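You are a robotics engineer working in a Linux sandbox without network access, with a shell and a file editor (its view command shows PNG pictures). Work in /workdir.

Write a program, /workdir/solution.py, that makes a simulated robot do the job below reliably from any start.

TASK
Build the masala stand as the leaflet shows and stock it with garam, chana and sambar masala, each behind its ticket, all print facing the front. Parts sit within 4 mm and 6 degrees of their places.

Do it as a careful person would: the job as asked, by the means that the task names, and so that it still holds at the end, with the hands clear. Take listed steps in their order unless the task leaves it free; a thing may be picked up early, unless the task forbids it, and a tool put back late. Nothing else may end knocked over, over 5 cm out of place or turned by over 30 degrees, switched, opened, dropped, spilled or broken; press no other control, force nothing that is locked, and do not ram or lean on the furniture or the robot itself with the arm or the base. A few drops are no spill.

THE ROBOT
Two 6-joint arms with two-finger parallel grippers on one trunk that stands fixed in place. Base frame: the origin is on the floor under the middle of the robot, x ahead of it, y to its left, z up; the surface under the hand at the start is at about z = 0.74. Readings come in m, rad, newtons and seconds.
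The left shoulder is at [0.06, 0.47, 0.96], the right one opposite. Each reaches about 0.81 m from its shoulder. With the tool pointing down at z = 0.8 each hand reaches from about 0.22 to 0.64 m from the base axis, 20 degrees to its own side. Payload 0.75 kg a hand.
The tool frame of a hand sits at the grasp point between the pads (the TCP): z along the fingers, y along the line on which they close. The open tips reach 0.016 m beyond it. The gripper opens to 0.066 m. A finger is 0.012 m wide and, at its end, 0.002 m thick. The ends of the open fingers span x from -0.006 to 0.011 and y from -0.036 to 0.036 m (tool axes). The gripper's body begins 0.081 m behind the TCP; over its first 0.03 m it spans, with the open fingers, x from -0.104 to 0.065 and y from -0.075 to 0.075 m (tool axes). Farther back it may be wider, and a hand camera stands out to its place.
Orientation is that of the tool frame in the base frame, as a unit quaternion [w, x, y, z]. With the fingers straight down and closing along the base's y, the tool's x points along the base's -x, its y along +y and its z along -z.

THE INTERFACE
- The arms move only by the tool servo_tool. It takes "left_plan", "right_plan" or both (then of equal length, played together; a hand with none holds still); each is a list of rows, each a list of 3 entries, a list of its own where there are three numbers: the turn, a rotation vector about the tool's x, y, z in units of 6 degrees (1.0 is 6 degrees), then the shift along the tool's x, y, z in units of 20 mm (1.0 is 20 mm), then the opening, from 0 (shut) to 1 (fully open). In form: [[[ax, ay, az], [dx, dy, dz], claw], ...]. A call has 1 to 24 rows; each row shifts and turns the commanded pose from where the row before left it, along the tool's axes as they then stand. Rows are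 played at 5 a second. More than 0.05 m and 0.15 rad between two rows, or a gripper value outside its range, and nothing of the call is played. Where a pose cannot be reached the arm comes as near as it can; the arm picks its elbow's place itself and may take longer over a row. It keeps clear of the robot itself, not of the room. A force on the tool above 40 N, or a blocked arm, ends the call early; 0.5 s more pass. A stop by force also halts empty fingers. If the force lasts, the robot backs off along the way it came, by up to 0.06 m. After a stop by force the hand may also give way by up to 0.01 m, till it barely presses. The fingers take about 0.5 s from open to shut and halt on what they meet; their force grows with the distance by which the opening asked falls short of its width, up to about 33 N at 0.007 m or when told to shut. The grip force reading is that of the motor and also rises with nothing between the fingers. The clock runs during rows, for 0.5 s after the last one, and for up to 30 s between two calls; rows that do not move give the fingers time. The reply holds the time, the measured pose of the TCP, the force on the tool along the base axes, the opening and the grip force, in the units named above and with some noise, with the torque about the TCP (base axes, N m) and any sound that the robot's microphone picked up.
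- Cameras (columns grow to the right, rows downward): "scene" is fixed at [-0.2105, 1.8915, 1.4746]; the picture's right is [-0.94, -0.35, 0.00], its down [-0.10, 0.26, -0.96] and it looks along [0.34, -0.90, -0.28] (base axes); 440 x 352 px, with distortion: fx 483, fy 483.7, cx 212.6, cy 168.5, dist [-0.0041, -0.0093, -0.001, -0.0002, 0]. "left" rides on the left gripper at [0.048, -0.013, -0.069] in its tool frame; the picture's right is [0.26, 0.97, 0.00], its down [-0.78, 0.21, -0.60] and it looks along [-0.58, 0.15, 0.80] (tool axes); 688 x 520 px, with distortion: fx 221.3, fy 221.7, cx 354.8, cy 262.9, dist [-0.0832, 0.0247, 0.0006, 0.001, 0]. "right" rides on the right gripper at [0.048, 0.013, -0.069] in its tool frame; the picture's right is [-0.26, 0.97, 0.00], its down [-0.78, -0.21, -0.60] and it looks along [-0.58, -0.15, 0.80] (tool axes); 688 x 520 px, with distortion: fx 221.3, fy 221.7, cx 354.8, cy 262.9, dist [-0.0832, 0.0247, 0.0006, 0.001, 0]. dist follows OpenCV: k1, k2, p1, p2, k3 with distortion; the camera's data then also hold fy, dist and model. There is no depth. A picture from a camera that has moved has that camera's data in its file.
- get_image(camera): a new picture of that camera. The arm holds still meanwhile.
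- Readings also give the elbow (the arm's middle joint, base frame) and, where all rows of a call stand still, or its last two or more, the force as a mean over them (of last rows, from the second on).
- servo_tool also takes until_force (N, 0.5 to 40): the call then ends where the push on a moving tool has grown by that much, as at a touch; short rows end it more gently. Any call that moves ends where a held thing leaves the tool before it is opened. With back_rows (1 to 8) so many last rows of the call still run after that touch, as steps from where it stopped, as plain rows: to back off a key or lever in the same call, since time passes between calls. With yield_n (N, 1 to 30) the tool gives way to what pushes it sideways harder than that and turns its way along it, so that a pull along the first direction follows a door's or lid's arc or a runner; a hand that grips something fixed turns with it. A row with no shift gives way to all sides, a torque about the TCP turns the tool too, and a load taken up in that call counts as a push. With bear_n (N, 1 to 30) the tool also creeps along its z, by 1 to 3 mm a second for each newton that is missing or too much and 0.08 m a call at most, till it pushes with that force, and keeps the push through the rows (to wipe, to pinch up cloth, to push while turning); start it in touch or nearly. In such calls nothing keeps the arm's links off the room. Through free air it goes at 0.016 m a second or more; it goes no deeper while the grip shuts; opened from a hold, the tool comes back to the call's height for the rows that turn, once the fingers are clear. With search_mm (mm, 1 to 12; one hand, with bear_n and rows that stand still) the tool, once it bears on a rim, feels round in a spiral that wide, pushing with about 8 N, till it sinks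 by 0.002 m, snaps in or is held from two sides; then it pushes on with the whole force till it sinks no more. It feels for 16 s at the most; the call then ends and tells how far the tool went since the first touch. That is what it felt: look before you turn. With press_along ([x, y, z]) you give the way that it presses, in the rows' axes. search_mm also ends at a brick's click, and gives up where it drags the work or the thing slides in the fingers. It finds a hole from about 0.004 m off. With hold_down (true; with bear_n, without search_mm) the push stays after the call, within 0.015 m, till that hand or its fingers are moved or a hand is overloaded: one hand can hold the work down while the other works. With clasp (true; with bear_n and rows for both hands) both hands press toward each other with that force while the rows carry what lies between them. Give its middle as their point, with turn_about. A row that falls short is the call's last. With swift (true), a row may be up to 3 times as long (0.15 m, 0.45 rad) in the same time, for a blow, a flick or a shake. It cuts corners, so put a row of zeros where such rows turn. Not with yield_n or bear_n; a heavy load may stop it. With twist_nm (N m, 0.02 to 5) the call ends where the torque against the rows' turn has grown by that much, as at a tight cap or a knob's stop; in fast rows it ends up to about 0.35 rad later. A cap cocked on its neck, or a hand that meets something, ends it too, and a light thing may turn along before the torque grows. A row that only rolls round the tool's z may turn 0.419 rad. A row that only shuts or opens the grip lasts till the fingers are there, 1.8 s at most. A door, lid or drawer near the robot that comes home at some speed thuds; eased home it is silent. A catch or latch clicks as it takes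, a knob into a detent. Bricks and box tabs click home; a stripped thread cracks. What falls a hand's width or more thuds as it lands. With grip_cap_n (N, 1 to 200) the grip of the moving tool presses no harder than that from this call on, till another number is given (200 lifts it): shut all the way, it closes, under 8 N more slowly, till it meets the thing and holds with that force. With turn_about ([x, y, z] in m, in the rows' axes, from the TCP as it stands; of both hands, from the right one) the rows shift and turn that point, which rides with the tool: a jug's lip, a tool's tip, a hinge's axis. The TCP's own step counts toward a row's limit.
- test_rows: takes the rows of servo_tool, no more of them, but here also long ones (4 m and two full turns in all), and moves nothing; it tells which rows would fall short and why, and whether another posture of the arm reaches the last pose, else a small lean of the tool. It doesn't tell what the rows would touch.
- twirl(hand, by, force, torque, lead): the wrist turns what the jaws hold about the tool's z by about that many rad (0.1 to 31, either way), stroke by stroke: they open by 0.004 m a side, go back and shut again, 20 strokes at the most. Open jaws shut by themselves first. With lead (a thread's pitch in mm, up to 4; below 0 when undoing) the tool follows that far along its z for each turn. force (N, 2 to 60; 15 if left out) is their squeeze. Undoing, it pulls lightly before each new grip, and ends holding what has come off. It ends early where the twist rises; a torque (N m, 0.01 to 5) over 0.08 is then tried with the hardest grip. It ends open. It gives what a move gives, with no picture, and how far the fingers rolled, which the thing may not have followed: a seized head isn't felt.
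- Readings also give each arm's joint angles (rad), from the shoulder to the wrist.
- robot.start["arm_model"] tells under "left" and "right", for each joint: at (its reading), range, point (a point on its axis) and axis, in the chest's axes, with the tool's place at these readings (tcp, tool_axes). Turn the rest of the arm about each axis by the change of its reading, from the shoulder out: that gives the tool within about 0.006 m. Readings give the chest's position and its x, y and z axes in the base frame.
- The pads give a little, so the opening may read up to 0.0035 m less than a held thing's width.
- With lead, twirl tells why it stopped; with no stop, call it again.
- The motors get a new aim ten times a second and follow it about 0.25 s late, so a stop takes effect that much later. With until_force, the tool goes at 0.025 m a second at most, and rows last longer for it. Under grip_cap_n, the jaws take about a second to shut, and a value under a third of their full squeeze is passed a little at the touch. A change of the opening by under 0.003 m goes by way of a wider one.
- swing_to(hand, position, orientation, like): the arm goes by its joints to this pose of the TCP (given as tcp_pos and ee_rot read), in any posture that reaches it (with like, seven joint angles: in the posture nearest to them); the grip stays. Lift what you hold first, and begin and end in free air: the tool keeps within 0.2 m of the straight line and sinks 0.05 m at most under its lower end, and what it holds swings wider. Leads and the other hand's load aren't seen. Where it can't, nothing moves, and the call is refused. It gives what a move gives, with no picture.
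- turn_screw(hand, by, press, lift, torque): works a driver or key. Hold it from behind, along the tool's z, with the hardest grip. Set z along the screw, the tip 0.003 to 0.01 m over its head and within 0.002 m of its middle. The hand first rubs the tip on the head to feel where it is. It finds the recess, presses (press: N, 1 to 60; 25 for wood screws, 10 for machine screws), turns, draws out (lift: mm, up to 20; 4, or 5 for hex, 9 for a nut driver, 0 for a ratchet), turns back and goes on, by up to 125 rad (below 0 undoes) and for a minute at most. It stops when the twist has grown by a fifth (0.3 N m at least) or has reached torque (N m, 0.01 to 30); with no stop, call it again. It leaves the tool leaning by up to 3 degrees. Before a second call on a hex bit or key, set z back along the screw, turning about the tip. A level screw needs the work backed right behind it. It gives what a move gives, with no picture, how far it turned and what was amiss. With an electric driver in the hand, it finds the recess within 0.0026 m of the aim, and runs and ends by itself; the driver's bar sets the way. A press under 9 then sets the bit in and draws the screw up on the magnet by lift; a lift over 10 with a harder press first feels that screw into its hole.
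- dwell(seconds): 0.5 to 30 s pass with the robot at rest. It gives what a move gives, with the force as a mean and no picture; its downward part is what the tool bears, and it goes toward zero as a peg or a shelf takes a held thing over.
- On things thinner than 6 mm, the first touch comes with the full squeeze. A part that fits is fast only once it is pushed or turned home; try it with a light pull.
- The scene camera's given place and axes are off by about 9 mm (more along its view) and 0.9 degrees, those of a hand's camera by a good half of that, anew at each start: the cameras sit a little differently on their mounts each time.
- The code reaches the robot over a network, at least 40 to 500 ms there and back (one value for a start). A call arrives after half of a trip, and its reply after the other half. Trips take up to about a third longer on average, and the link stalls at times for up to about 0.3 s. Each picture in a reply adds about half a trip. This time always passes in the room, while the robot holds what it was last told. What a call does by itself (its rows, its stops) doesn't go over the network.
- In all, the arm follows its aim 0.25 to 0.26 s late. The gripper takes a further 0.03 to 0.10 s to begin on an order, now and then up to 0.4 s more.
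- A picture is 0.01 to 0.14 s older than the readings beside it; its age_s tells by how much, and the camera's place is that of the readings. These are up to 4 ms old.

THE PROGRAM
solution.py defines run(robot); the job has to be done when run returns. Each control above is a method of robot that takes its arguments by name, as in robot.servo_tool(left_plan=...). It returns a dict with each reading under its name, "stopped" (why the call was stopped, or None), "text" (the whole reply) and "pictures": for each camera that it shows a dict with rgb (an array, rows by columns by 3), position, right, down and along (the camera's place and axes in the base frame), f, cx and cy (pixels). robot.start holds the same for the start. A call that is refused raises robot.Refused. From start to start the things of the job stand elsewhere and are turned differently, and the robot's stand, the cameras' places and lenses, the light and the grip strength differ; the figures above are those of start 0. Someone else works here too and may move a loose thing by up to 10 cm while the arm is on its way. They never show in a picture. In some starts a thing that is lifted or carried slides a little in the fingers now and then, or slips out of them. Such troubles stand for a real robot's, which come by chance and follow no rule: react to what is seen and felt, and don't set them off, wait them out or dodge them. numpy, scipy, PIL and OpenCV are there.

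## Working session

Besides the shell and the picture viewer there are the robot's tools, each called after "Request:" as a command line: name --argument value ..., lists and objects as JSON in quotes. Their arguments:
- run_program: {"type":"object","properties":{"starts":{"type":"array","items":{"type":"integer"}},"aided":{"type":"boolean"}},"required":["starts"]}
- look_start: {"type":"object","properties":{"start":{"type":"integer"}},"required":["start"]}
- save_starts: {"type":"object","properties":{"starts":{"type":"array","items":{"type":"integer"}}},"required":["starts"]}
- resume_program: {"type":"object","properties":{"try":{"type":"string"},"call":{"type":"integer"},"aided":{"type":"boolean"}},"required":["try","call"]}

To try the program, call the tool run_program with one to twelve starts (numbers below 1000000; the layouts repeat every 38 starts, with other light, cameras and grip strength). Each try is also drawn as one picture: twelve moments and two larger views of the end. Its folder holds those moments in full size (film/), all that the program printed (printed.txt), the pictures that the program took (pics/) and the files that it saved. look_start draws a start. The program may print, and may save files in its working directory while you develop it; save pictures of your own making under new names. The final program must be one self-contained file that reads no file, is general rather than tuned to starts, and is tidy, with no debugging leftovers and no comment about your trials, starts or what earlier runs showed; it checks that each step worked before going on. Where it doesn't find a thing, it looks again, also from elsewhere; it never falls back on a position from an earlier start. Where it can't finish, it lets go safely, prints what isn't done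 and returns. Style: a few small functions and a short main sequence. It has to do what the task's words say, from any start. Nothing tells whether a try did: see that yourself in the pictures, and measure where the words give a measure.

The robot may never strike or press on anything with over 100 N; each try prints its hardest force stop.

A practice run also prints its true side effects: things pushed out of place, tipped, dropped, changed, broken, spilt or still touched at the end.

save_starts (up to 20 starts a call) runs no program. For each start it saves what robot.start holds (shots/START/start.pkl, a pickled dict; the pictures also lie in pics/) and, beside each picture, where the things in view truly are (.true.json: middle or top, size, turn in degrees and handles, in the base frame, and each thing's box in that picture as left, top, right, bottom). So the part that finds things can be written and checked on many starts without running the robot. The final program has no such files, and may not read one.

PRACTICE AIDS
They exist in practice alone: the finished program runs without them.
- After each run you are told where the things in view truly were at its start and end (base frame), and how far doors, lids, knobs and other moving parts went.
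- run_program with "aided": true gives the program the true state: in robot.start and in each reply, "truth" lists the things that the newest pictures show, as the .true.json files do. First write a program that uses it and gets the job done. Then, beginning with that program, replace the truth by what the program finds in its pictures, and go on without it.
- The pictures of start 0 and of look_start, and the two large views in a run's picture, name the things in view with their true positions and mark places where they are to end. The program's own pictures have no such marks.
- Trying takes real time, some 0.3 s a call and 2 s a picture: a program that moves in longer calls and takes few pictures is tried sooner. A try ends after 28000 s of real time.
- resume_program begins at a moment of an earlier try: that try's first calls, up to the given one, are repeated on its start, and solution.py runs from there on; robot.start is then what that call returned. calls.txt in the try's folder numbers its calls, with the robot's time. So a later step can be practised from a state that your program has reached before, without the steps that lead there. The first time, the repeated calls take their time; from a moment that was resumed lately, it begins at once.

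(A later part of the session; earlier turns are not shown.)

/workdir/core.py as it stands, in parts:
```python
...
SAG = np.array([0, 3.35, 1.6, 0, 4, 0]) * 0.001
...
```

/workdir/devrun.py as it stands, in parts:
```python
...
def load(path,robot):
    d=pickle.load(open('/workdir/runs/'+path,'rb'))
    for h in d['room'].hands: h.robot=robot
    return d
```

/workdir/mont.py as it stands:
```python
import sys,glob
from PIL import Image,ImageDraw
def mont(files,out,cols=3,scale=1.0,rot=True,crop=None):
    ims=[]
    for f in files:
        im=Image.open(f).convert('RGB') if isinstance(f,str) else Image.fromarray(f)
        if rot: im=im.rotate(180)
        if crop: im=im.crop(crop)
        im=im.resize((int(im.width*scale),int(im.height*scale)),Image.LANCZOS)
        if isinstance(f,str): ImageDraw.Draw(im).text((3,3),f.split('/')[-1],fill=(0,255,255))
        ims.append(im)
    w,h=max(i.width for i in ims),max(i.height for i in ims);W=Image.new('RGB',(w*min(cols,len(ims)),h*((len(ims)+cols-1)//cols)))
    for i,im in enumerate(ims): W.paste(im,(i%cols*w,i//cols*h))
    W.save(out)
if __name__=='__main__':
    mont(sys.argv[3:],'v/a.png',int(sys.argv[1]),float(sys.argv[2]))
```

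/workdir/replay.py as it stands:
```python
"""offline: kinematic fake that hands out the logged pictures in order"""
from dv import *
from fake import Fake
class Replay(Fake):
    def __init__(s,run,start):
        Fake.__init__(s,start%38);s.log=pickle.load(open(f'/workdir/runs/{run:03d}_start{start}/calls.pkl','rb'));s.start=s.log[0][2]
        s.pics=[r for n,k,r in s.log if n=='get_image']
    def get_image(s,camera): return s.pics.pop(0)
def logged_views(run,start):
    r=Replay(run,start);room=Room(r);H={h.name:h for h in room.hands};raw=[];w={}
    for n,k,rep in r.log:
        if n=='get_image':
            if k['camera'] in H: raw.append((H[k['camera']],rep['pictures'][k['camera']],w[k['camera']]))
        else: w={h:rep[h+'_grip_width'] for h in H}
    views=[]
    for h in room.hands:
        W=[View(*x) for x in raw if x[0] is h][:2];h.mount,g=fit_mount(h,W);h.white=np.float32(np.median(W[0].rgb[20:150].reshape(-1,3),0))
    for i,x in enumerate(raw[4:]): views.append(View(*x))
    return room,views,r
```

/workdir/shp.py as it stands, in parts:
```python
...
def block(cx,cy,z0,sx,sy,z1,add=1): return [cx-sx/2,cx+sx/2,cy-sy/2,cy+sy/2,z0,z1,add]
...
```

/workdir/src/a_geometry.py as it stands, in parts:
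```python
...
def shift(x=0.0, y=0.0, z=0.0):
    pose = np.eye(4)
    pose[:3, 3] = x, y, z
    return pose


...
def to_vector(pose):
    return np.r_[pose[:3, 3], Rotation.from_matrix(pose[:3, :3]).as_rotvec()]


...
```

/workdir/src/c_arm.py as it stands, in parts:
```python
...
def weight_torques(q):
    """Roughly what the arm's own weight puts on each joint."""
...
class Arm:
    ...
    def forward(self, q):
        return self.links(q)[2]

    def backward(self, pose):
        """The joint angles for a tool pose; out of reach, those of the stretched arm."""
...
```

Request:
resume_program --try "010_start11" --call 67 --aided true

```text
start 11: the program ran to its end; ended at 376 s after 140 calls; force stops 0; side effects: none; picture: runs/011_start11/film.png
truly, at the start (base frame, m): stepped stand base middle [0.565, -0.009, 0.78], turned 85.0 degrees; lane divider middle [0.571, -0.215, 0.802], turned -91.0 degrees; lane divider middle [0.57, -0.251, 0.802], turned -91.0 degrees; lane divider middle [0.57, -0.287, 0.802], turned -91.0 degrees; lane divider middle [0.569, -0.323, 0.802], turned -91.0 degrees; header post middle [0.516, -0.442, 0.838], turned -93.0 degrees; header post middle [0.566, -0.445, 0.838], turned -93.0 degrees; header sign middle [0.394, -0.052, 0.775], turned -92.0 degrees; ticket rail middle [0.326, -0.016, 0.75], turned -90.0 degrees; price ticket middle [0.383, -0.284, 0.767], turned -82.0 degrees; price ticket middle [0.423, -0.279, 0.767], turned -82.0 degrees; price ticket middle [0.343, -0.29, 0.767], turned -82.0 degrees; organic chana masala box middle [0.341, 0.215, 0.795], turned -32.0 degrees; organic garam masala box middle [0.322, 0.382, 0.795], turned 102.0 degrees; organic sambar masala box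 middle [0.602, 0.485, 0.795], turned 177.0 degrees; organic garam masala box middle [0.483, 0.255, 0.795], turned -89.0 degrees
truly, at the end (base frame, m): stepped stand base middle [0.565, -0.009, 0.78], turned 85.0 degrees; lane divider middle [0.571, -0.215, 0.802], turned -91.0 degrees; lane divider middle [0.57, -0.251, 0.802], turned -91.0 degrees; lane divider middle [0.57, -0.287, 0.802], turned -91.0 degrees; lane divider middle [0.569, -0.323, 0.802], turned -91.0 degrees; header post middle [0.516, -0.442, 0.838], turned -93.0 degrees; header post middle [0.566, -0.445, 0.838], turned -93.0 degrees; header sign middle [0.394, -0.052, 0.775], turned -92.0 degrees; ticket rail middle [0.326, -0.016, 0.75], turned -90.0 degrees; price ticket middle [0.383, -0.284, 0.767], turned -82.0 degrees; price ticket middle [0.423, -0.279, 0.767], turned -82.0 degrees; price ticket middle [0.343, -0.29, 0.767], turned -82.0 degrees; organic chana masala box middle [0.341, 0.215, 0.795], turned -32.0 degrees; organic garam masala box middle [0.322, 0.382, 0.795], turned 102.0 degrees; organic sambar masala box middle [0.602, 0.485, 0.795], turned 177.0 degrees; organic garam masala box middle [0.483, 0.255, 0.795], turned -89.0 degrees
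```

```bash
cd /workdir && python3 - <<'E'
from dv import *
D=pickle.load(open('runs/011_start11/data.pkl','rb'))
c=None
for e in D:
    if e is None: c=None;print();continue
    o,q,n,t,f=e
    if c is None: c=o;q0=c+SAG*weight_torques(q);print(q.round(2).tolist())
    print('%2d'%n,'order',' '.join('%6.1f'%x for x in (o-c)*1e3),' q',' '.join('%6.1f'%x for x in (q-q0)*1e3),' d',' '.join('%6.1f'%x for x in ((o-c)-(q-q0))*1e3),f)
E
```

```text
[0.79, 0.45, 1.13, 0.05, 1.53, 0.8]
 1 order    0.0    0.0    0.0    0.0    0.0    0.0  q   -1.5   -4.1  -15.0    2.1    8.7    2.7  d    1.5    4.1   15.0   -2.1   -8.7   -2.7 [-1.7 -1.8 -1.5]
 1 order    0.0    0.0    0.0    0.0    0.0    0.0  q   -1.5   -4.1  -16.0    2.1    9.7    2.8  d    1.5    4.1   16.0   -2.1   -9.7   -2.8 [-1.   0.2 -1.1]
 1 order    0.0    0.0    0.0    0.0    0.0    0.0  q   -2.0   -3.3  -17.7    2.1   10.6    2.4  d    2.0    3.3   17.7   -2.1  -10.6   -2.4 [-0.5  0.1 -0.6]
 1 order    0.0    0.0    0.0    0.0    0.0    0.0  q   -2.0   -3.3  -18.0    2.1   10.9    2.4  d    2.0    3.3   18.0   -2.1  -10.9   -2.4 [-0.2  0.4 -0.5]
 1 order    0.6    4.0    1.5    0.7    1.0    1.1  q   -2.1   -4.2  -17.2    3.5    9.5    2.2  d    2.7    8.2   18.7   -2.8   -8.5   -1.1 [-1.5 -0.7 -2.1]
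 1 order    1.3    9.0    3.4    1.6    2.3    2.5  q   -2.4   -4.7  -15.2    6.3    8.1    1.8  d    3.7   13.7   18.5   -4.8   -5.8    0.7 [-0.3 -0.5 -0.9]
 1 order    2.1   14.0    5.2    2.5    3.5    3.9  q   -1.5   -2.8   -8.7    6.4    8.1    2.4  d    3.6   16.8   13.9   -3.9   -4.6    1.5 [1.7 2.5 1.3]
 1 order    2.9   19.0    7.1    3.3    4.8    5.2  q   -2.0   -3.7   -6.6    7.8   11.2    2.0  d    4.8   22.7   13.8   -4.5   -6.5    3.3 [-2.4 -2.4 -1.8]
 1 order    3.6   24.0    9.0    4.2    6.0    6.6  q   -2.0   -3.7   -6.3    7.8   10.9    1.9  d    5.6   27.7   15.3   -3.6   -4.9    4.7 [1.8 1.6 2.6]
 1 order    4.3   29.0   10.9    5.1    7.2    8.0  q   -2.3   -1.8   -2.7   10.7   13.8    1.5  d    6.6   30.8   13.5   -5.7   -6.6    6.5 [-4.  -3.1 -1.6]
 1 order    5.1   34.0   12.8    5.9    8.5    9.3  q   -1.9   -0.3   -3.3   12.2   14.4    1.9  d    7.0   34.3   16.1   -6.2   -5.9    7.5 [-0.9 -0.8  1.5]
 1 order    5.9   39.0   14.6    6.8    9.7   10.7  q   -1.9    1.8    4.0   13.6   14.9    1.5  d    7.7   37.2   10.6   -6.8   -5.1    9.2 [0.9 1.  2.3]
 1 order    6.6   44.0   16.5    7.7   11.0   12.1  q   -0.9    5.3    7.2   12.3   12.3    2.3  d    7.5   38.7    9.3   -4.6   -1.3    9.8 [0.6 0.8 3. ]
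 1 order    6.6   44.0   16.5    7.7   11.0   12.1  q   -1.3    6.3    7.1   13.8   12.9    1.8  d    7.9   37.7    9.4   -6.1   -1.9   10.3 [0.5 0.1 1.2]
 8 order    6.6   44.0   16.5    7.7   11.0   12.1  q   -1.1    8.1    6.8   13.8   14.2    2.0  d    7.7   35.9    9.7   -6.1   -3.2   10.1 [0.  0.3 1.5]
 1 order   -0.6   -4.0   -1.5   -0.7   -1.0   -1.1  q   -2.3   -2.6    8.0    5.1    1.1    1.0  d    1.7   -1.4   -9.5   -5.8   -2.1   -2.1 [ 1.4  1.6 -1.2]
 1 order   -1.3   -9.0   -3.4   -1.6   -2.3   -2.5  q   -3.7  -11.0    8.1    3.6   -3.1   -0.2  d    2.4    2.0  -11.4   -5.2    0.9   -2.2 [ 2.1  1.7 -1.7]
 1 order   -2.1  -14.0   -5.2   -2.5   -3.5   -3.9  q   -6.2   -9.8    0.2    3.6   -2.1   -0.5  d    4.1   -4.2   -5.5   -6.1   -1.4   -3.4 [ 2.   1.6 -0.9]
 1 order   -2.9  -19.0   -7.1   -3.3   -4.8   -5.2  q   -8.2  -11.1   -4.6    3.6   -1.5   -2.4  d    5.4   -7.9   -2.5   -7.0   -3.2   -2.9 [ 0.3  0.4 -2.9]
 1 order   -3.6  -24.0   -9.0   -4.2   -6.0   -6.6  q   -8.1  -18.9   -8.1    2.4   -2.8   -8.0  d    4.5   -5.1   -0.9   -6.6   -3.2    1.4 [3.3 4.1 0.1]
 1 order   -4.3  -29.0  -10.9   -5.1   -7.2   -8.0  q   -8.0  -22.6   -6.2   -0.5   -3.9   -7.7  d    3.6   -6.4   -4.7   -4.6   -3.3   -0.2 [-0.6  0.2 -2.8]
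 1 order   -5.1  -34.0  -12.8   -5.9   -8.5   -9.3  q   -7.7  -26.5  -14.6   -0.5   -0.1   -7.0  d    2.6   -7.5    1.8   -5.4   -8.4   -2.3 [ 1.6  2.1 -2.2]
 1 order   -5.9  -39.0  -14.6   -6.8   -9.7  -10.7  q   -9.1  -31.5  -14.9   -0.4   -3.2   -8.5  d    3.3   -7.5    0.3   -6.4   -6.6   -2.3 [ 1.2  0.8 -2.2]
 1 order   -6.6  -44.0  -16.5   -7.7  -11.0  -12.1  q  -11.8  -34.3  -19.7    1.5   -5.2  -19.0  d    5.2   -9.7    3.2   -9.2   -5.8    6.9 [-0.1 -0.1 -3. ]
 1 order   -6.6  -44.0  -16.5   -7.7  -11.0  -12.1  q  -11.5  -36.5  -17.7   -1.3   -7.8  -18.7  d    4.9   -7.5    1.2   -6.4   -3.2    6.6 [ 0.1 -0.1 -2.4]
 8 order   -6.6  -44.0  -16.5   -7.7  -11.0  -12.1  q  -11.5  -35.2  -24.4   -1.3   -2.4  -18.5  d    4.9   -8.8    7.9   -6.4   -8.6    6.4 [ 1.9 -0.5 -2. ]
 1 order    0.6    4.0    1.5    0.7    1.0    1.1  q   -8.7  -30.7  -15.8    3.7   -1.8   -6.0  d    9.3   34.7   17.3   -3.0    2.8    7.1 [-0.1  0.4  1.2]
 1 order    1.3    9.0    3.4    1.6    2.3    2.5  q   -6.8  -21.5  -16.9    5.1    8.3   -4.1  d    8.1   30.5   20.2   -3.5   -6.1    6.6 [-0.6 -1.7  0.7]
 1 order    2.1   14.0    5.2    2.5    3.5    3.9  q   -6.6  -14.9  -14.2    9.3    9.0   -4.3  d    8.7   28.9   19.4   -6.9   -5.5    8.1 [-0.8 -0.5  1.1]
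 1 order    2.9   19.0    7.1    3.3    4.8    5.2  q   -6.8  -14.0   -6.4   10.8    7.4   -4.8  d    9.7   33.0   13.5   -7.5   -2.7   10.0 [-1.7 -2.3  0.6]
 1 order    3.6   24.0    9.0    4.2    6.0    6.6  q   -5.5   -9.0   -5.6    9.3    8.6   -1.5  d    9.1   33.0   14.6   -5.1   -2.6    8.1 [-0.2  0.3  2. ]
 1 order    4.3   29.0   10.9    5.1    7.2    8.0  q   -3.3   -4.5   -4.2    9.3    8.3    0.5  d    7.6   33.5   15.1   -4.2   -1.0    7.5 [-0.8 -0.4  0.6]
 1 order    5.1   34.0   12.8    5.9    8.5    9.3  q   -2.1   -0.9   -3.6   12.1    9.7    1.5  d    7.2   34.9   16.4   -6.2   -1.2    7.9 [0.5 0.1 1.2]
 1 order    5.9   39.0   14.6    6.8    9.7   10.7  q   -2.1    8.5   -2.6   13.7   17.6    1.4  d    7.9   30.5   17.2   -6.9   -7.8    9.3 [-2.  -2.  -0.5]
 1 order    6.6   44.0   16.5    7.7   11.0   12.1  q   -1.1   10.2    0.7   15.2   16.7    2.2  d    7.7   33.8   15.8   -7.5   -5.7    9.9 [-0.5 -0.3  1.1]
 1 order    6.6   44.0   16.5    7.7   11.0   12.1  q   -0.2   11.5    1.5   13.8   16.0    3.0  d    6.8   32.5   15.0   -6.1   -5.0    9.1 [-0.9 -1.1  1.8]
 8 order    6.6   44.0   16.5    7.7   11.0   12.1  q    0.1   13.3    0.3   13.8   18.2    3.3  d    6.5   30.7   16.2   -6.1   -7.2    8.8 [-1.  -1.1  0.1]
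 1 order    0.0    0.0    0.0    0.0    0.0    0.0  q   -3.8   12.0   -5.9    8.0   11.7    1.7  d    3.8  -12.0    5.9   -8.0  -11.7   -1.7 [ 0.7  1.5 -1.2]
 8 order    0.0    0.0    0.0    0.0    0.0    0.0  q   -3.6    5.7   -3.6    6.5    3.1    1.8  d    3.6   -5.7    3.6   -6.5   -3.1   -1.8 [ 2.2  2.4 -0.8]
 8 order    0.0    0.0    0.0    0.0    0.0    0.0  q   -4.3    5.8   -7.8    7.9    5.7    1.2  d    4.3   -5.8    7.8   -7.9   -5.7   -1.2 [2.1 2.7 0.3]
-1 order    1.4    3.3    1.3   -5.2    3.6    1.8  q   -6.4   -8.4  -15.0    2.2   10.5   -6.0  d    7.7   11.7   16.3   -7.5   -6.9    7.7 [-2.2 -1.6 -1.1]
-1 order   -2.1    2.3    1.5    1.2    0.1    2.2  q  -10.0   -7.1   -7.6    6.6   -2.5   -2.2  d    7.8    9.4    9.1   -5.4    2.6    4.4 [2.6 2.5 1.1]
-1 order   -2.9   -0.7   -1.9    2.4    0.2   -1.2  q   -9.2  -10.9  -13.0    5.1   -0.4   -3.2  d    6.3   10.3   11.0   -2.7    0.5    2.0 [0.5 1.4 0.2]
-1 order   -3.1   -1.0    0.0   -1.1    5.2    4.0  q   -9.5  -14.9  -10.0    6.5   10.6   -3.2  d    6.4   13.9   10.0   -7.6   -5.4    7.2 [0.2 0.9 0.5]
-1 order  -10.8   -7.6   -0.7   -1.7    0.9    0.9  q  -18.8  -25.0   -7.6    5.4    3.0   -6.4  d    7.9   17.4    6.9   -7.1   -2.1    7.2 [-1.3 -1.8 -1.4]

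[0.6, 0.66, 0.88, 0.57, 1.23, -1.04]
 1 order    0.0    0.0    0.0    0.0    0.0    0.0  q    0.3   -6.0  -22.9   -1.0   12.9   11.8  d   -0.3    6.0   22.9    1.0  -12.9  -11.8 [-3.9 -2.7 -2.1]
 1 order    0.0    0.0    0.0    0.0    0.0    0.0  q    0.1   -5.8  -24.9   -1.2   14.6   12.6  d   -0.1    5.8   24.9    1.2  -14.6  -12.6 [-3.  -1.8 -0.1]
 1 order    0.0    0.0    0.0    0.0    0.0    0.0  q   -0.8   -4.3  -27.9   -0.8   17.1    9.9  d    0.8    4.3   27.9    0.8  -17.1   -9.9 [1.9 2.  1.1]
 1 order    0.0    0.0    0.0    0.0    0.0    0.0  q   -0.6   -5.1  -26.1   -1.1   15.4   12.4  d    0.6    5.1   26.1    1.1  -15.4  -12.4 [2.4 2.  0.9]
 1 order    0.6    4.0    1.5    0.7    1.0    1.1  q   -0.4   -4.3  -16.7   -0.7    7.0    4.0  d    1.0    8.3   18.2    1.4   -6.0   -2.9 [5.6 3.5 1.9]
 1 order    1.3    9.0    3.4    1.6    2.3    2.5  q   -0.5   -5.6   -9.1    6.1    4.6    1.6  d    1.9   14.6   12.5   -4.5   -2.3    0.9 [4.2 2.3 2.4]
 1 order    2.1   14.0    5.2    2.4    3.5    3.8  q   -0.9   -6.1   -8.0    7.1    8.4    2.1  d    3.0   20.1   13.3   -4.6   -4.9    1.7 [-1.9 -0.7 -1.1]
 1 order    2.9   19.0    7.1    3.3    4.8    5.2  q   -1.2   -5.3   -9.2   10.3    9.8    3.2  d    4.0   24.3   16.4   -7.0   -5.0    2.0 [1.7 0.9 2. ]
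 1 order    3.6   24.0    9.0    4.2    6.0    6.6  q   -1.6   -5.4   -2.1   12.8    7.6    1.2  d    5.2   29.4   11.1   -8.6   -1.6    5.4 [0.4 0.6 0.8]
 1 order    4.3   29.0   10.9    5.1    7.2    8.0  q   -1.4   -3.6   -3.5   11.5   11.4    1.2  d    5.7   32.6   14.4   -6.5   -4.2    6.8 [-2.7 -1.   0.1]
 1 order    5.1   34.0   12.8    6.0    8.5    9.3  q   -1.0    7.4   -6.5   11.6   20.4   10.9  d    6.1   26.6   19.2   -5.6  -11.9   -1.5 [-8.  -4.7 -2.6]
 1 order    5.9   39.0   14.6    6.8    9.7   10.7  q   -0.8   11.2  -11.2   10.6   23.6   11.0  d    6.7   27.8   25.8   -3.8  -13.9   -0.2 [1.2 1.1 2.2]
 1 order    6.6   44.0   16.5    7.7   11.0   12.1  q   -0.9   15.2   -8.9   10.3   21.1   11.3  d    7.5   28.8   25.4   -2.6  -10.1    0.8 [-2.5 -1.3  1.2]
 1 order    6.6   44.0   16.5    7.7   11.0   12.1  q   -1.2   17.4  -11.6   11.7   24.1   11.9  d    7.8   26.6   28.1   -4.0  -13.1    0.2 [-0.8 -0.6  0.9]
 8 order    6.6   44.0   16.5    7.7   11.0   12.1  q   -1.4   16.2   -6.6   14.4   21.5    9.3  d    8.0   27.8   23.1   -6.7  -10.5    2.8 [-0.7 -1.   0.7]
 1 order   -0.6   -4.0   -1.5   -0.7   -1.0   -1.1  q   -5.6    7.0  -10.2    7.6    9.4    3.4  d    5.0  -11.0    8.7   -8.3  -10.4   -4.5 [ 1.7  0.  -2.6]
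 1 order   -1.3   -9.0   -3.4   -1.6   -2.3   -2.5  q   -5.4    7.5  -30.5    3.5   17.5    6.4  d    4.1  -16.5   27.1   -5.1  -19.7   -8.9 [ 0.6 -0.8 -2.1]
 1 order   -2.1  -14.0   -5.2   -2.4   -3.5   -3.8  q   -7.5    6.6  -32.7    4.1   17.4    2.1  d    5.4  -20.6   27.5   -6.6  -20.9   -6.0 [ 1.2  1.2 -1.7]
 1 order   -2.9  -19.0   -7.1   -3.3   -4.8   -5.2  q   -6.6   -1.5  -35.0    0.4   12.2    2.2  d    3.7  -17.5   27.9   -3.7  -16.9   -7.4 [8.1 4.8 0.6]
 1 order   -3.6  -24.0   -9.0   -4.2   -6.0   -6.6  q   -7.8   -5.1  -34.6   -1.9   11.1    0.4  d    4.2  -18.9   25.6   -2.3  -17.1   -7.0 [ 2.8  2.1 -0.7]
 1 order   -4.3  -29.0  -10.9   -5.1   -7.2   -8.0  q   -8.6   -5.5  -37.8   -3.3   13.6   -2.9  d    4.3  -23.5   26.9   -1.7  -20.9   -5.1 [ 1.9  1.6 -2.5]
 1 order   -5.1  -34.0  -12.8   -6.0   -8.5   -9.3  q   -9.2  -15.3  -38.7   -4.9    8.0    1.1  d    4.1  -18.7   26.0   -1.1  -16.5  -10.5 [7.2 5.4 0.9]
 1 order   -5.9  -39.0  -14.6   -6.8   -9.7  -10.7  q   -9.1  -20.4  -38.4   -5.0    5.6   -7.1  d    3.3  -18.6   23.8   -1.8  -15.3   -3.6 [6.2 3.5 0.3]
 1 order   -6.6  -44.0  -16.5   -7.7  -11.0  -12.1  q   -9.5  -23.5  -35.1   -3.7    1.9   -8.8  d    2.9  -20.5   18.6   -4.0  -12.9   -3.3 [-0.5  0.3 -2.1]
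 1 order   -6.6  -44.0  -16.5   -7.7  -11.0  -12.1  q   -9.4  -21.9  -40.0   -4.4    4.6   -6.9  d    2.8  -22.1   23.5   -3.3  -15.6   -5.2 [ 0.4  0.9 -1.8]
 8 order   -6.6  -44.0  -16.5   -7.7  -11.0  -12.1  q   -8.6  -25.5  -38.8   -6.0    2.2   -5.8  d    2.0  -18.5   22.3   -1.7  -13.2   -6.3 [ 0.6  0.5 -1.6]
 1 order    0.6    4.0    1.5    0.7    1.0    1.1  q   -6.9  -24.6  -13.9    0.4    4.3   -3.0  d    7.5   28.6   15.4    0.3   -3.3    4.1 [2.1 1.3 1.4]
 1 order    1.3    9.0    3.4    1.6    2.3    2.5  q   -4.5  -21.4  -10.5    3.2    5.2    1.8  d    5.9   30.4   13.8   -1.7   -3.0    0.7 [-3.3 -2.7 -0.8]
 1 order    2.1   14.0    5.2    2.4    3.5    3.8  q   -4.6  -17.0   -9.7    4.4    4.9    1.4  d    6.7   31.0   14.9   -2.0   -1.4    2.5 [-3.5 -2.3 -0.5]
 1 order    2.9   19.0    7.1    3.3    4.8    5.2  q   -3.5  -16.9   -2.1    3.4    2.5    2.8  d    6.4   35.9    9.3   -0.1    2.2    2.5 [1.5 0.8 2.6]
 1 order    3.6   24.0    9.0    4.2    6.0    6.6  q   -1.9   -7.3   -3.6    7.1    4.7    5.0  d    5.5   31.3   12.6   -2.9    1.3    1.6 [-2.5 -1.2  0.8]
 1 order    4.3   29.0   10.9    5.1    7.2    8.0  q   -1.5   -3.1   -0.4    9.5    3.7    7.0  d    5.8   32.1   11.2   -4.4    3.5    1.0 [-3.3 -1.9  0.6]
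 1 order    5.1   34.0   12.8    6.0    8.5    9.3  q   -0.7    4.6   -2.3    9.8   12.0   10.0  d    5.8   29.4   15.1   -3.8   -3.5   -0.7 [-5.8 -3.4 -1.5]
 1 order    5.9   39.0   14.6    6.8    9.7   10.7  q   -0.6    6.5    0.6   11.4   10.1    9.4  d    6.4   32.5   14.0   -4.6   -0.3    1.3 [ 0.7 -1.   2. ]
 1 order    6.6   44.0   16.5    7.7   11.0   12.1  q    1.7   15.1   -2.2    9.9   15.2   13.2  d    4.9   28.9   18.7   -2.2   -4.2   -1.1 [-6.1 -4.  -1.3]
 1 order    6.6   44.0   16.5    7.7   11.0   12.1  q    1.3   19.5   -4.2   11.3   17.6   12.6  d    5.3   24.5   20.7   -3.6   -6.6   -0.5 [-6.7 -5.2 -1.7]
 8 order    6.6   44.0   16.5    7.7   11.0   12.1  q    1.5   21.6   -8.5   11.2   20.2   11.3  d    5.1   22.4   25.0   -3.5   -9.2    0.8 [-5.5 -4.  -1.4]
 1 order    0.0    0.0    0.0    0.0    0.0    0.0  q   -4.4   17.8  -12.9    9.0   17.1    8.8  d    4.4  -17.8   12.9   -9.0  -17.1   -8.8 [ 0.6  1.  -2.1]
 8 order    0.0    0.0    0.0    0.0    0.0    0.0  q   -5.1   15.9  -20.0    5.4   15.9    5.0  d    5.1  -15.9   20.0   -5.4  -15.9   -5.0 [ 0.7 -0.1 -2.4]
 8 order    0.0    0.0    0.0    0.0    0.0    0.0  q   -5.0   15.7  -24.4    5.7   18.2    5.7  d    5.0  -15.7   24.4   -5.7  -18.2   -5.7 [ 1.   1.1 -0.8]
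-1 order    8.5   -4.4   -1.5    8.2    2.6    2.7  q    4.8   -6.7  -38.6    9.0   17.6    8.9  d    3.6    2.2   37.1   -0.8  -15.1   -6.2 [ 1.3  0.5 -0.2]
-1 order   -2.1   -6.6    0.7    0.4   -4.9   -2.7  q   -6.7  -19.1  -22.9    3.0    7.3    1.7  d    4.7   12.5   23.6   -2.5  -12.2   -4.4 [5.2 2.2 1.8]
-1 order   -0.3   -3.8   -0.4    0.4    0.1   -2.0  q   -5.4  -12.0  -17.4    4.1   10.3    0.1  d    5.1    8.2   17.0   -3.7  -10.1   -2.1 [-2.5 -1.  -1.7]
-1 order    2.4    3.6    1.3   -3.3    2.9   -2.0  q   -1.5   -6.9  -20.0   -0.5   14.2    0.8  d    3.9   10.5   21.3   -2.8  -11.3   -2.8 [-5.1 -3.2 -1.4]
-1 order    3.5   -4.3    3.7   -0.1   -5.0   -1.3  q    0.0   -7.4  -32.0   -1.7    8.7   10.4  d    3.5    3.2   35.7    1.6  -13.7  -11.6 [5.6 3.  1.2]

[0.22, -0.19, 1.98, 0.06, 1.32, 0.22]
 1 order    0.0    0.0    0.0    0.0    0.0    0.0  q   -3.3   -6.5  -10.4   11.9   -0.0   -4.1  d    3.3    6.5   10.4  -11.9    0.0    4.1 [ 1.7  0.3 -0.2]
 1 order    0.0    0.0    0.0    0.0    0.0    0.0  q   -3.6   -6.8   -9.7   11.9   -0.4   -4.4  d    3.6    6.8    9.7  -11.9    0.4    4.4 [1.4 0.5 0.8]
 1 order    0.0    0.0    0.0    0.0    0.0    0.0  q   -3.8   -5.8  -10.5   12.3    1.3   -4.7  d    3.8    5.8   10.5  -12.3   -1.3    4.7 [ 1.  -0.2  1.1]
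 1 order    0.0    0.0    0.0    0.0    0.0    0.0  q   -3.8   -6.1  -10.1   12.3    1.3   -4.6  d    3.8    6.1   10.1  -12.3   -1.3    4.6 [1.3 0.5 0.7]
 1 order    0.6    4.0    1.5    0.7    1.0    1.1  q   -6.0   -6.8   -8.9   16.4    0.1   -7.9  d    6.6   10.8   10.4  -15.7    0.9    9.0 [1.2 0.6 0.8]
 1 order    1.3    9.0    3.4    1.6    2.3    2.5  q   -5.6   -6.9   -8.2   14.4   -0.1   -7.0  d    6.9   15.9   11.6  -12.8    2.4    9.5 [0.5 0.  1.5]
 1 order    2.1   14.0    5.2    2.5    3.5    3.8  q   -5.8   -5.6   -6.6   13.7    3.2   -7.0  d    7.9   19.6   11.8  -11.3    0.3   10.9 [-1.3  0.  -0.4]
 1 order    2.8   19.0    7.1    3.3    4.8    5.2  q   -7.4   -0.6   -7.2   15.5    6.9  -11.1  d   10.3   19.6   14.3  -12.2   -2.1   16.3 [-0.2 -0.7  1.4]
 1 order    3.6   24.0    9.0    4.2    6.0    6.6  q   -5.8    0.9   -4.4   13.9    4.6   -1.3  d    9.4   23.1   13.4   -9.7    1.4    7.9 [ 0.2 -1.1 -0.1]
 1 order    4.3   29.0   10.9    5.1    7.2    8.0  q   -7.1    9.6   -6.0   16.2    7.4   -3.3  d   11.5   19.4   16.9  -11.1   -0.2   11.3 [ 1.6 -0.4  1.4]
 1 order    5.1   34.0   12.8    5.9    8.5    9.3  q   -6.0   11.2    2.3   16.0    5.6   -0.5  d   11.1   22.8   10.5  -10.1    2.9    9.9 [0.1 0.8 2.7]
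 1 order    5.8   39.0   14.6    6.8    9.7   10.7  q   -4.1   19.9    1.0   16.3    8.4   -0.9  d   10.0   19.1   13.6   -9.4    1.3   11.6 [-0.1 -0.1  1.5]
 1 order    6.6   44.0   16.5    7.7   11.0   12.1  q   -3.0   18.3    4.7   16.3    6.2    0.1  d    9.6   25.7   11.8   -8.6    4.8   12.0 [0.4 0.2 0.7]
 1 order    6.6   44.0   16.5    7.7   11.0   12.1  q   -2.1   19.5    5.9   15.2    8.1    1.3  d    8.7   24.5   10.6   -7.5    2.9   10.8 [0.5 0.9 1.1]
 8 order    6.6   44.0   16.5    7.7   11.0   12.1  q   -2.3   20.8    7.3   15.7    7.3    0.9  d    8.9   23.2    9.2   -8.0    3.7   11.2 [0.6 0.2 0.6]
 1 order   -0.6   -4.0   -1.5   -0.7   -1.0   -1.1  q   -6.7    7.7    2.1   17.1    5.3  -11.4  d    6.1  -11.7   -3.6  -17.8   -6.3   10.3 [-1.   0.7 -2. ]
 1 order   -1.3   -9.0   -3.4   -1.6   -2.3   -2.5  q   -8.1    3.1   -1.9   12.4    2.7  -13.5  d    6.7  -12.1   -1.5  -14.0   -5.0   11.0 [ 0.7  1.6 -2. ]
 1 order   -2.1  -14.0   -5.2   -2.5   -3.5   -3.8  q  -12.3   -5.3   -4.2   11.5   -0.5  -17.2  d   10.2   -8.7   -1.0  -14.0   -3.0   13.4 [ 0.8  1.4 -1.7]
 1 order   -2.8  -19.0   -7.1   -3.3   -4.8   -5.2  q  -13.3   -7.7   -5.7   12.3   -2.7  -18.4  d   10.5  -11.3   -1.4  -15.6   -2.0   13.2 [-0.1  0.  -2.9]
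 1 order   -3.6  -24.0   -9.0   -4.2   -6.0   -6.6  q  -12.7  -12.2   -8.9   10.5   -2.9  -17.1  d    9.1  -11.8   -0.1  -14.7   -3.1   10.5 [ 0.7  0.3 -2.7]
 1 order   -4.3  -29.0  -10.9   -5.1   -7.2   -8.0  q  -10.9  -16.8  -12.0    5.9   -6.7  -14.1  d    6.6  -12.2    1.1  -10.9   -0.5    6.2 [ 1.  -0.3 -2.4]
 1 order   -5.1  -34.0  -12.8   -5.9   -8.5   -9.3  q  -10.8  -23.6  -14.4    5.7   -7.7  -15.8  d    5.7  -10.4    1.7  -11.7   -0.8    6.5 [ 1.4  0.1 -1.6]
 1 order   -5.8  -39.0  -14.6   -6.8   -9.7  -10.7  q  -11.6  -24.7  -19.9    6.5   -7.4  -16.5  d    5.7  -14.3    5.2  -13.3   -2.3    5.8 [-0.2  0.7 -3.8]
 1 order   -6.6  -44.0  -16.5   -7.7  -11.0  -12.1  q  -13.7  -30.1  -19.6    7.4   -8.4  -18.8  d    7.1  -13.9    3.1  -15.1   -2.6    6.7 [ 1.2  1.2 -3.4]
 1 order   -6.6  -44.0  -16.5   -7.7  -11.0  -12.1  q  -15.0  -32.5  -20.1    6.6   -9.3  -19.9  d    8.4  -11.5    3.6  -14.3   -1.7    7.8 [ 0.9  0.4 -1.5]
 8 order   -6.6  -44.0  -16.5   -7.7  -11.0  -12.1  q  -15.4  -32.8  -22.6    6.6   -6.6  -20.1  d    8.8  -11.2    6.1  -14.3   -4.4    8.0 [ 1.7  1.  -0.9]
 1 order    0.6    4.0    1.5    0.7    1.0    1.1  q   -9.1  -20.2  -11.6   13.7   -5.6   -8.1  d    9.7   24.2   13.1  -13.0    6.6    9.2 [-0.3  0.3  1.7]
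 1 order    1.3    9.0    3.4    1.6    2.3    2.5  q   -8.3  -14.9   -9.8   14.2   -0.6   -7.5  d    9.7   23.9   13.2  -12.7    2.9    9.9 [-0.2 -0.4  2.3]
 1 order    2.1   14.0    5.2    2.5    3.5    3.8  q   -6.0   -3.3  -10.1   15.7    4.1   -5.7  d    8.1   17.3   15.4  -13.3   -0.6    9.5 [-0.8 -1.1 -0.6]
 1 order    2.8   19.0    7.1    3.3    4.8    5.2  q   -5.5   -0.1   -9.7   15.4    8.7   -3.1  d    8.4   19.1   16.9  -12.1   -3.9    8.3 [-0.6  0.   0.8]
 1 order    3.6   24.0    9.0    4.2    6.0    6.6  q   -5.0    1.3   -6.8   16.3    8.1   -2.9  d    8.6   22.7   15.8  -12.1   -2.1    9.5 [-0.8  0.   0.8]
 1 order    4.3   29.0   10.9    5.1    7.2    8.0  q   -4.6    5.5   -4.9   16.1   10.3   -2.6  d    9.0   23.5   15.8  -11.0   -3.1   10.6 [-0.3 -0.1  1.8]
 1 order    5.1   34.0   12.8    5.9    8.5    9.3  q   -5.3   10.0   -2.6   17.5    9.4   -3.9  d   10.4   24.0   15.3  -11.6   -0.9   13.2 [-0.1  0.6  1.6]
 1 order    5.8   39.0   14.6    6.8    9.7   10.7  q   -4.0   13.2    0.7   17.3   11.1   -2.7  d    9.9   25.8   13.9  -10.5   -1.4   13.4 [-0.5  0.3  1.6]
 1 order    6.6   44.0   16.5    7.7   11.0   12.1  q   -3.1   23.7    2.1   18.9   15.2   -2.4  d    9.7   20.3   14.4  -11.2   -4.2   14.5 [-1.3 -0.3  0.1]
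 1 order    6.6   44.0   16.5    7.7   11.0   12.1  q   -3.3   25.1    2.2   19.4   15.8   -2.8  d    9.9   18.9   14.3  -11.7   -4.8   14.9 [-1.5  0.3  1.1]
 8 order    6.6   44.0   16.5    7.7   11.0   12.1  q   -3.4   26.0    2.3   19.8   16.7   -3.0  d   10.0   18.0   14.2  -12.1   -5.7   15.1 [-1.9 -0.5  0.9]
 1 order    0.0    0.0    0.0    0.0    0.0    0.0  q   -5.4   10.6   -1.8   17.9   10.0   -4.1  d    5.4  -10.6    1.8  -17.9  -10.0    4.1 [ 1.7  0.9 -2.3]
 8 order    0.0    0.0    0.0    0.0    0.0    0.0  q   -5.0   11.1   -6.1   17.5   11.8   -3.4  d    5.0  -11.1    6.1  -17.5  -11.8    3.4 [ 0.4  0.2 -1.6]
 8 order    0.0    0.0    0.0    0.0    0.0    0.0  q   -6.0   10.1   -8.3   16.6   11.0   -2.1  d    6.0  -10.1    8.3  -16.6  -11.0    2.1 [ 0.8  1.1 -2.3]
-1 order    0.2    1.1   -3.9   -4.4    0.8   -1.9  q  -16.6   -8.6   -4.6   10.0   -4.4  -23.2  d   16.8    9.6    0.7  -14.5    5.2   21.3 [-0.3  0.2 -1.1]
-1 order    0.9    3.0   -6.6    1.0    4.9   -1.2  q  -11.4   -4.2  -11.6   15.4    5.0  -14.9  d   12.4    7.2    5.0  -14.4   -0.1   13.8 [-1.2  0.  -1.8]
-1 order   -3.2    3.0    1.0    3.6   -1.4   -5.9  q  -14.8   -4.2   -2.4   18.1   -2.6  -19.5  d   11.6    7.2    3.4  -14.5    1.2   13.6 [-1.1  0.  -1.3]
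-1 order   -0.4   -1.8    3.1    0.8   -6.5   -4.8  q   -9.7   -9.9   -3.2   17.5   -8.4  -16.2  d    9.2    8.1    6.3  -16.7    1.9   11.4 [ 0.6 -0.3  1. ]
-1 order    3.5    2.7   -2.6   -0.0    1.8    1.9  q  -11.0   -2.3  -11.1   17.1    0.1  -15.2  d   14.6    5.0    8.5  -17.1    1.7   17.0 [-0.4  0.5 -0.6]
```

```bash
cd /workdir && python3 - <<'E'
from replay import *
r=Replay(10,11);a=Arm('right',-1);out=[]
for n,k,rep in r.log:
    if n=='servo_tool':
        T=shift(*rep['right_tcp_pos']);T[:3,:3]=Rotation.from_quat(np.roll(rep['right_ee_rot'],-1)).as_matrix()
        out.append(np.r_[(a.backward(T)-rep['right_joint angles'])*1e3,to_vector(inv(T)@a.forward(np.array(rep['right_joint angles'])))*1e3])
print(np.array(out)[[0,3,4,5,6,7,8,16,17,18,19,20,21,22,-3,-2,-1]]);print({k:v for k,v in rep.items() if k!='truth' and k!='pictures'} if n=='servo_tool' else {k:v for k,v in r.log[-2][2].items() if k!='truth'})
D=pickle.load(open('runs/011_start11/data.pkl','rb'));c=None
for e in D[:49]:
    o,q,n,t,f=e
    print(to_vector(a.forward(q)@inv(shift(*a.forward(o)[:3,3])@shift(*(a.forward(o)[:3,3]*0))@np.block([[a.forward(o)[:3,:3],np.zeros((3,1))],[0,0,0,1]])))[3:]*1e3,(a.forward(q)[:3,3]-a.forward(o)[:3,3])*1e3) if n==-1 else 0
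E
```

```text
Traceback (most recent call last):
  File "<stdin>", line 6, in <module>
ValueError: operands could not be broadcast together with shapes (6,) (7,) 
```

```bash
cd /workdir && python3 - <<'E'
from replay import *
r=Replay(10,11);a=Arm('right',-1);out=[]
for n,k,rep in r.log:
    if n=='servo_tool':
        T=shift(*rep['right_tcp_pos']);T[:3,:3]=Rotation.from_quat(np.roll(rep['right_ee_rot'],-1)).as_matrix()
        out.append((a.backward(T).round(3).tolist(),rep['right_joint angles']))
for i in (0,3,17,18,19,20,-1): print(*out[i])
print({k:v for k,v in r.log[-2][2].items() if k not in('truth','text') and 'left' not in k});print(r.log[-2][2]['text'][:300])
E
cat kin.py
```

```text
[0.491, -0.033, 1.507, -0.714, 0.706, 0.818] [0.49, -0.031, 0.0, 1.504, -0.714, 0.705, 0.817]
[0.491, -0.034, 1.511, -0.719, 0.702, 0.823] [0.49, -0.031, 0.0, 1.506, -0.717, 0.703, 0.819]
[0.741, 0.364, 1.055, 0.001, 1.719, 2.051] [0.742, 0.363, 0.0, 1.058, 0.002, 1.716, 2.051]
[0.635, 0.399, 1.017, -0.061, 1.558, 0.371] [0.635, 0.401, 0.0, 1.014, -0.061, 1.56, 0.372]
[0.229, 0.436, 0.918, -0.035, 1.59, 0.224] [0.229, 0.438, 0.0, 0.916, -0.037, 1.59, 0.225]
[-0.337, 0.6, 0.617, 0.102, 1.903, -1.175] [-0.337, 0.602, 0.0, 0.616, 0.101, 1.902, -1.178]
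[0.798, 0.395, 1.265, -0.114, 0.968, -1.535] [0.798, 0.398, 0.0, 1.26, -0.115, 0.97, -1.534]
{'stopped': None, 'time_s': 157.5, 'right_tcp_pos': [0.4699, -0.0764, 1.0137], 'right_ee_rot': [-0.217, 0.895, -0.362, 0.141], 'right_wrist_force': [-2.5, -2.0, -2.7], 'right_moment': [0.09, -0.04, -0.03], 'right_grip_width': 0.0027, 'right_grasp_force': 0.1, 'right_joint angles': [0.798, 0.398, 0.0, 1.26, -0.115, 0.97, -1.534], 'right_elbow': [0.1797, -0.3466, 1.2127], "right joints allow a turn about the tool's z of": [4.538, -1.396], 'chest position': [0.0, -0.0, 0.9602], 'chest axes': [[1.0, 0.0, 0.0], [0.0, 1.0, 0.0], [0.0, 0.0, 1.0]], 'pictures': {}}
time_s: 157.5
left_tcp_pos: [0.3004, 0.5841, 1.1468]
left_ee_rot: [-0.003, -0.003, 1.0, -0.009]
left_wrist_force: [-0.3, 0.2, 0.4]
left_moment: [-0.01, 0.04, 0.0]
left_grip_width: 0.0018
left_grasp_force: 0.0
left_joint angles: [-0.454, -0.262, 0.0, 1.559, 0.014, 1.857, -0.445]
left_elbow: [0.0403, 
import numpy as np
from scipy.spatial.transform import Rotation as Rot
def R_of(q): return Rot.from_quat([q[1],q[2],q[3],q[0]]).as_matrix()
def q_of(R):
    q=Rot.from_matrix(R).as_quat(); return [float(q[3]),float(q[0]),float(q[1]),float(q[2])]
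def rx(a): c,s=np.cos(a),np.sin(a); return np.array([[1,0,0],[0,c,-s],[0,s,c]])
def ry(a): c,s=np.cos(a),np.sin(a); return np.array([[c,0,s],[0,1,0],[-s,0,c]])
def rz(a): c,s=np.cos(a),np.sin(a); return np.array([[c,-s,0],[s,c,0],[0,0,1]])
def T_(R=np.eye(3),p=(0,0,0)):
    T=np.eye(4);T[:3,:3]=R;T[:3,3]=p;return T
def inv(T): return T_(T[:3,:3].T,-T[:3,:3].T@T[:3,3])
def rv(R): return Rot.from_matrix(R).as_rotvec()
def ex(v): return Rot.from_rotvec(v).as_matrix()
D=np.pi/180
DOWN=np.diag([-1.,1,-1])
SG={'left':-1,'right':1}
LO=np.array([-3.05,-1.81,0.21,-3.05,-1.83,-3.05]);HI=np.array([3.05,1.22,3.1,3.05,2.19,3.05])
def sh(h): return np.array([0.06,-0.47*SG[h],0.96])
def fk(h,q):
    s=SG[h];R=rz(s*q[0])@ry(q[1]);p=sh(h)+R@[0.06,0,0.3]
    R=R@ry(q[2]);p=p+R@[0,0,0.3]
    R=R@rz(s*q[3])@ry(q[4])@rz(s*q[5])
    return T_(R,p+R@[0,0,0.2])
def ik(h,T,flip=False):
    s=SG[h];w=T[:3,3]-0.2*T[:3,2]-sh(h)
    a=np.arctan2(w[1],w[0]);r=np.hypot(w[0],w[1]);d=np.hypot(r,w[2]);L=np.hypot(.06,.3);o=np.arctan2(.06,.3)
    c=(d*d-L*L-.09)/(2*L*.3)
    if abs(c)>1: return None
    e=np.arccos(c);q2=np.arctan2(r,w[2])-np.arctan2(.3*np.sin(e),L+.3*c)-o;q3=e+o
    M=(rz(a)@ry(q2+q3)).T@T[:3,:3]
    q5=np.arccos(np.clip(M[2,2],-1,1));q4=np.arctan2(M[1,2],M[0,2]);q6=np.arctan2(M[2,1],-M[2,0])
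    if flip: q5=-q5;q4-=np.sign(q4)*np.pi;q6-=np.sign(q6)*np.pi
    q=np.array([s*a,q2,q3,s*q4,q5,s*q6])
    return q if (q>=LO).all() and (q<=HI).all() else None
def joints(r,h): return np.array(r[h+'_joint angles'])[[0,1,3,4,5,6]]
def pose(r,h): return T_(R_of(r[h+'_ee_rot']),r[h+'_tcp_pos'])
def campose(p): 
    R=np.array([p['right'],p['down'],p['along']]).T;u,_,v=np.linalg.svd(R);return T_(u@v,p['position'])
```

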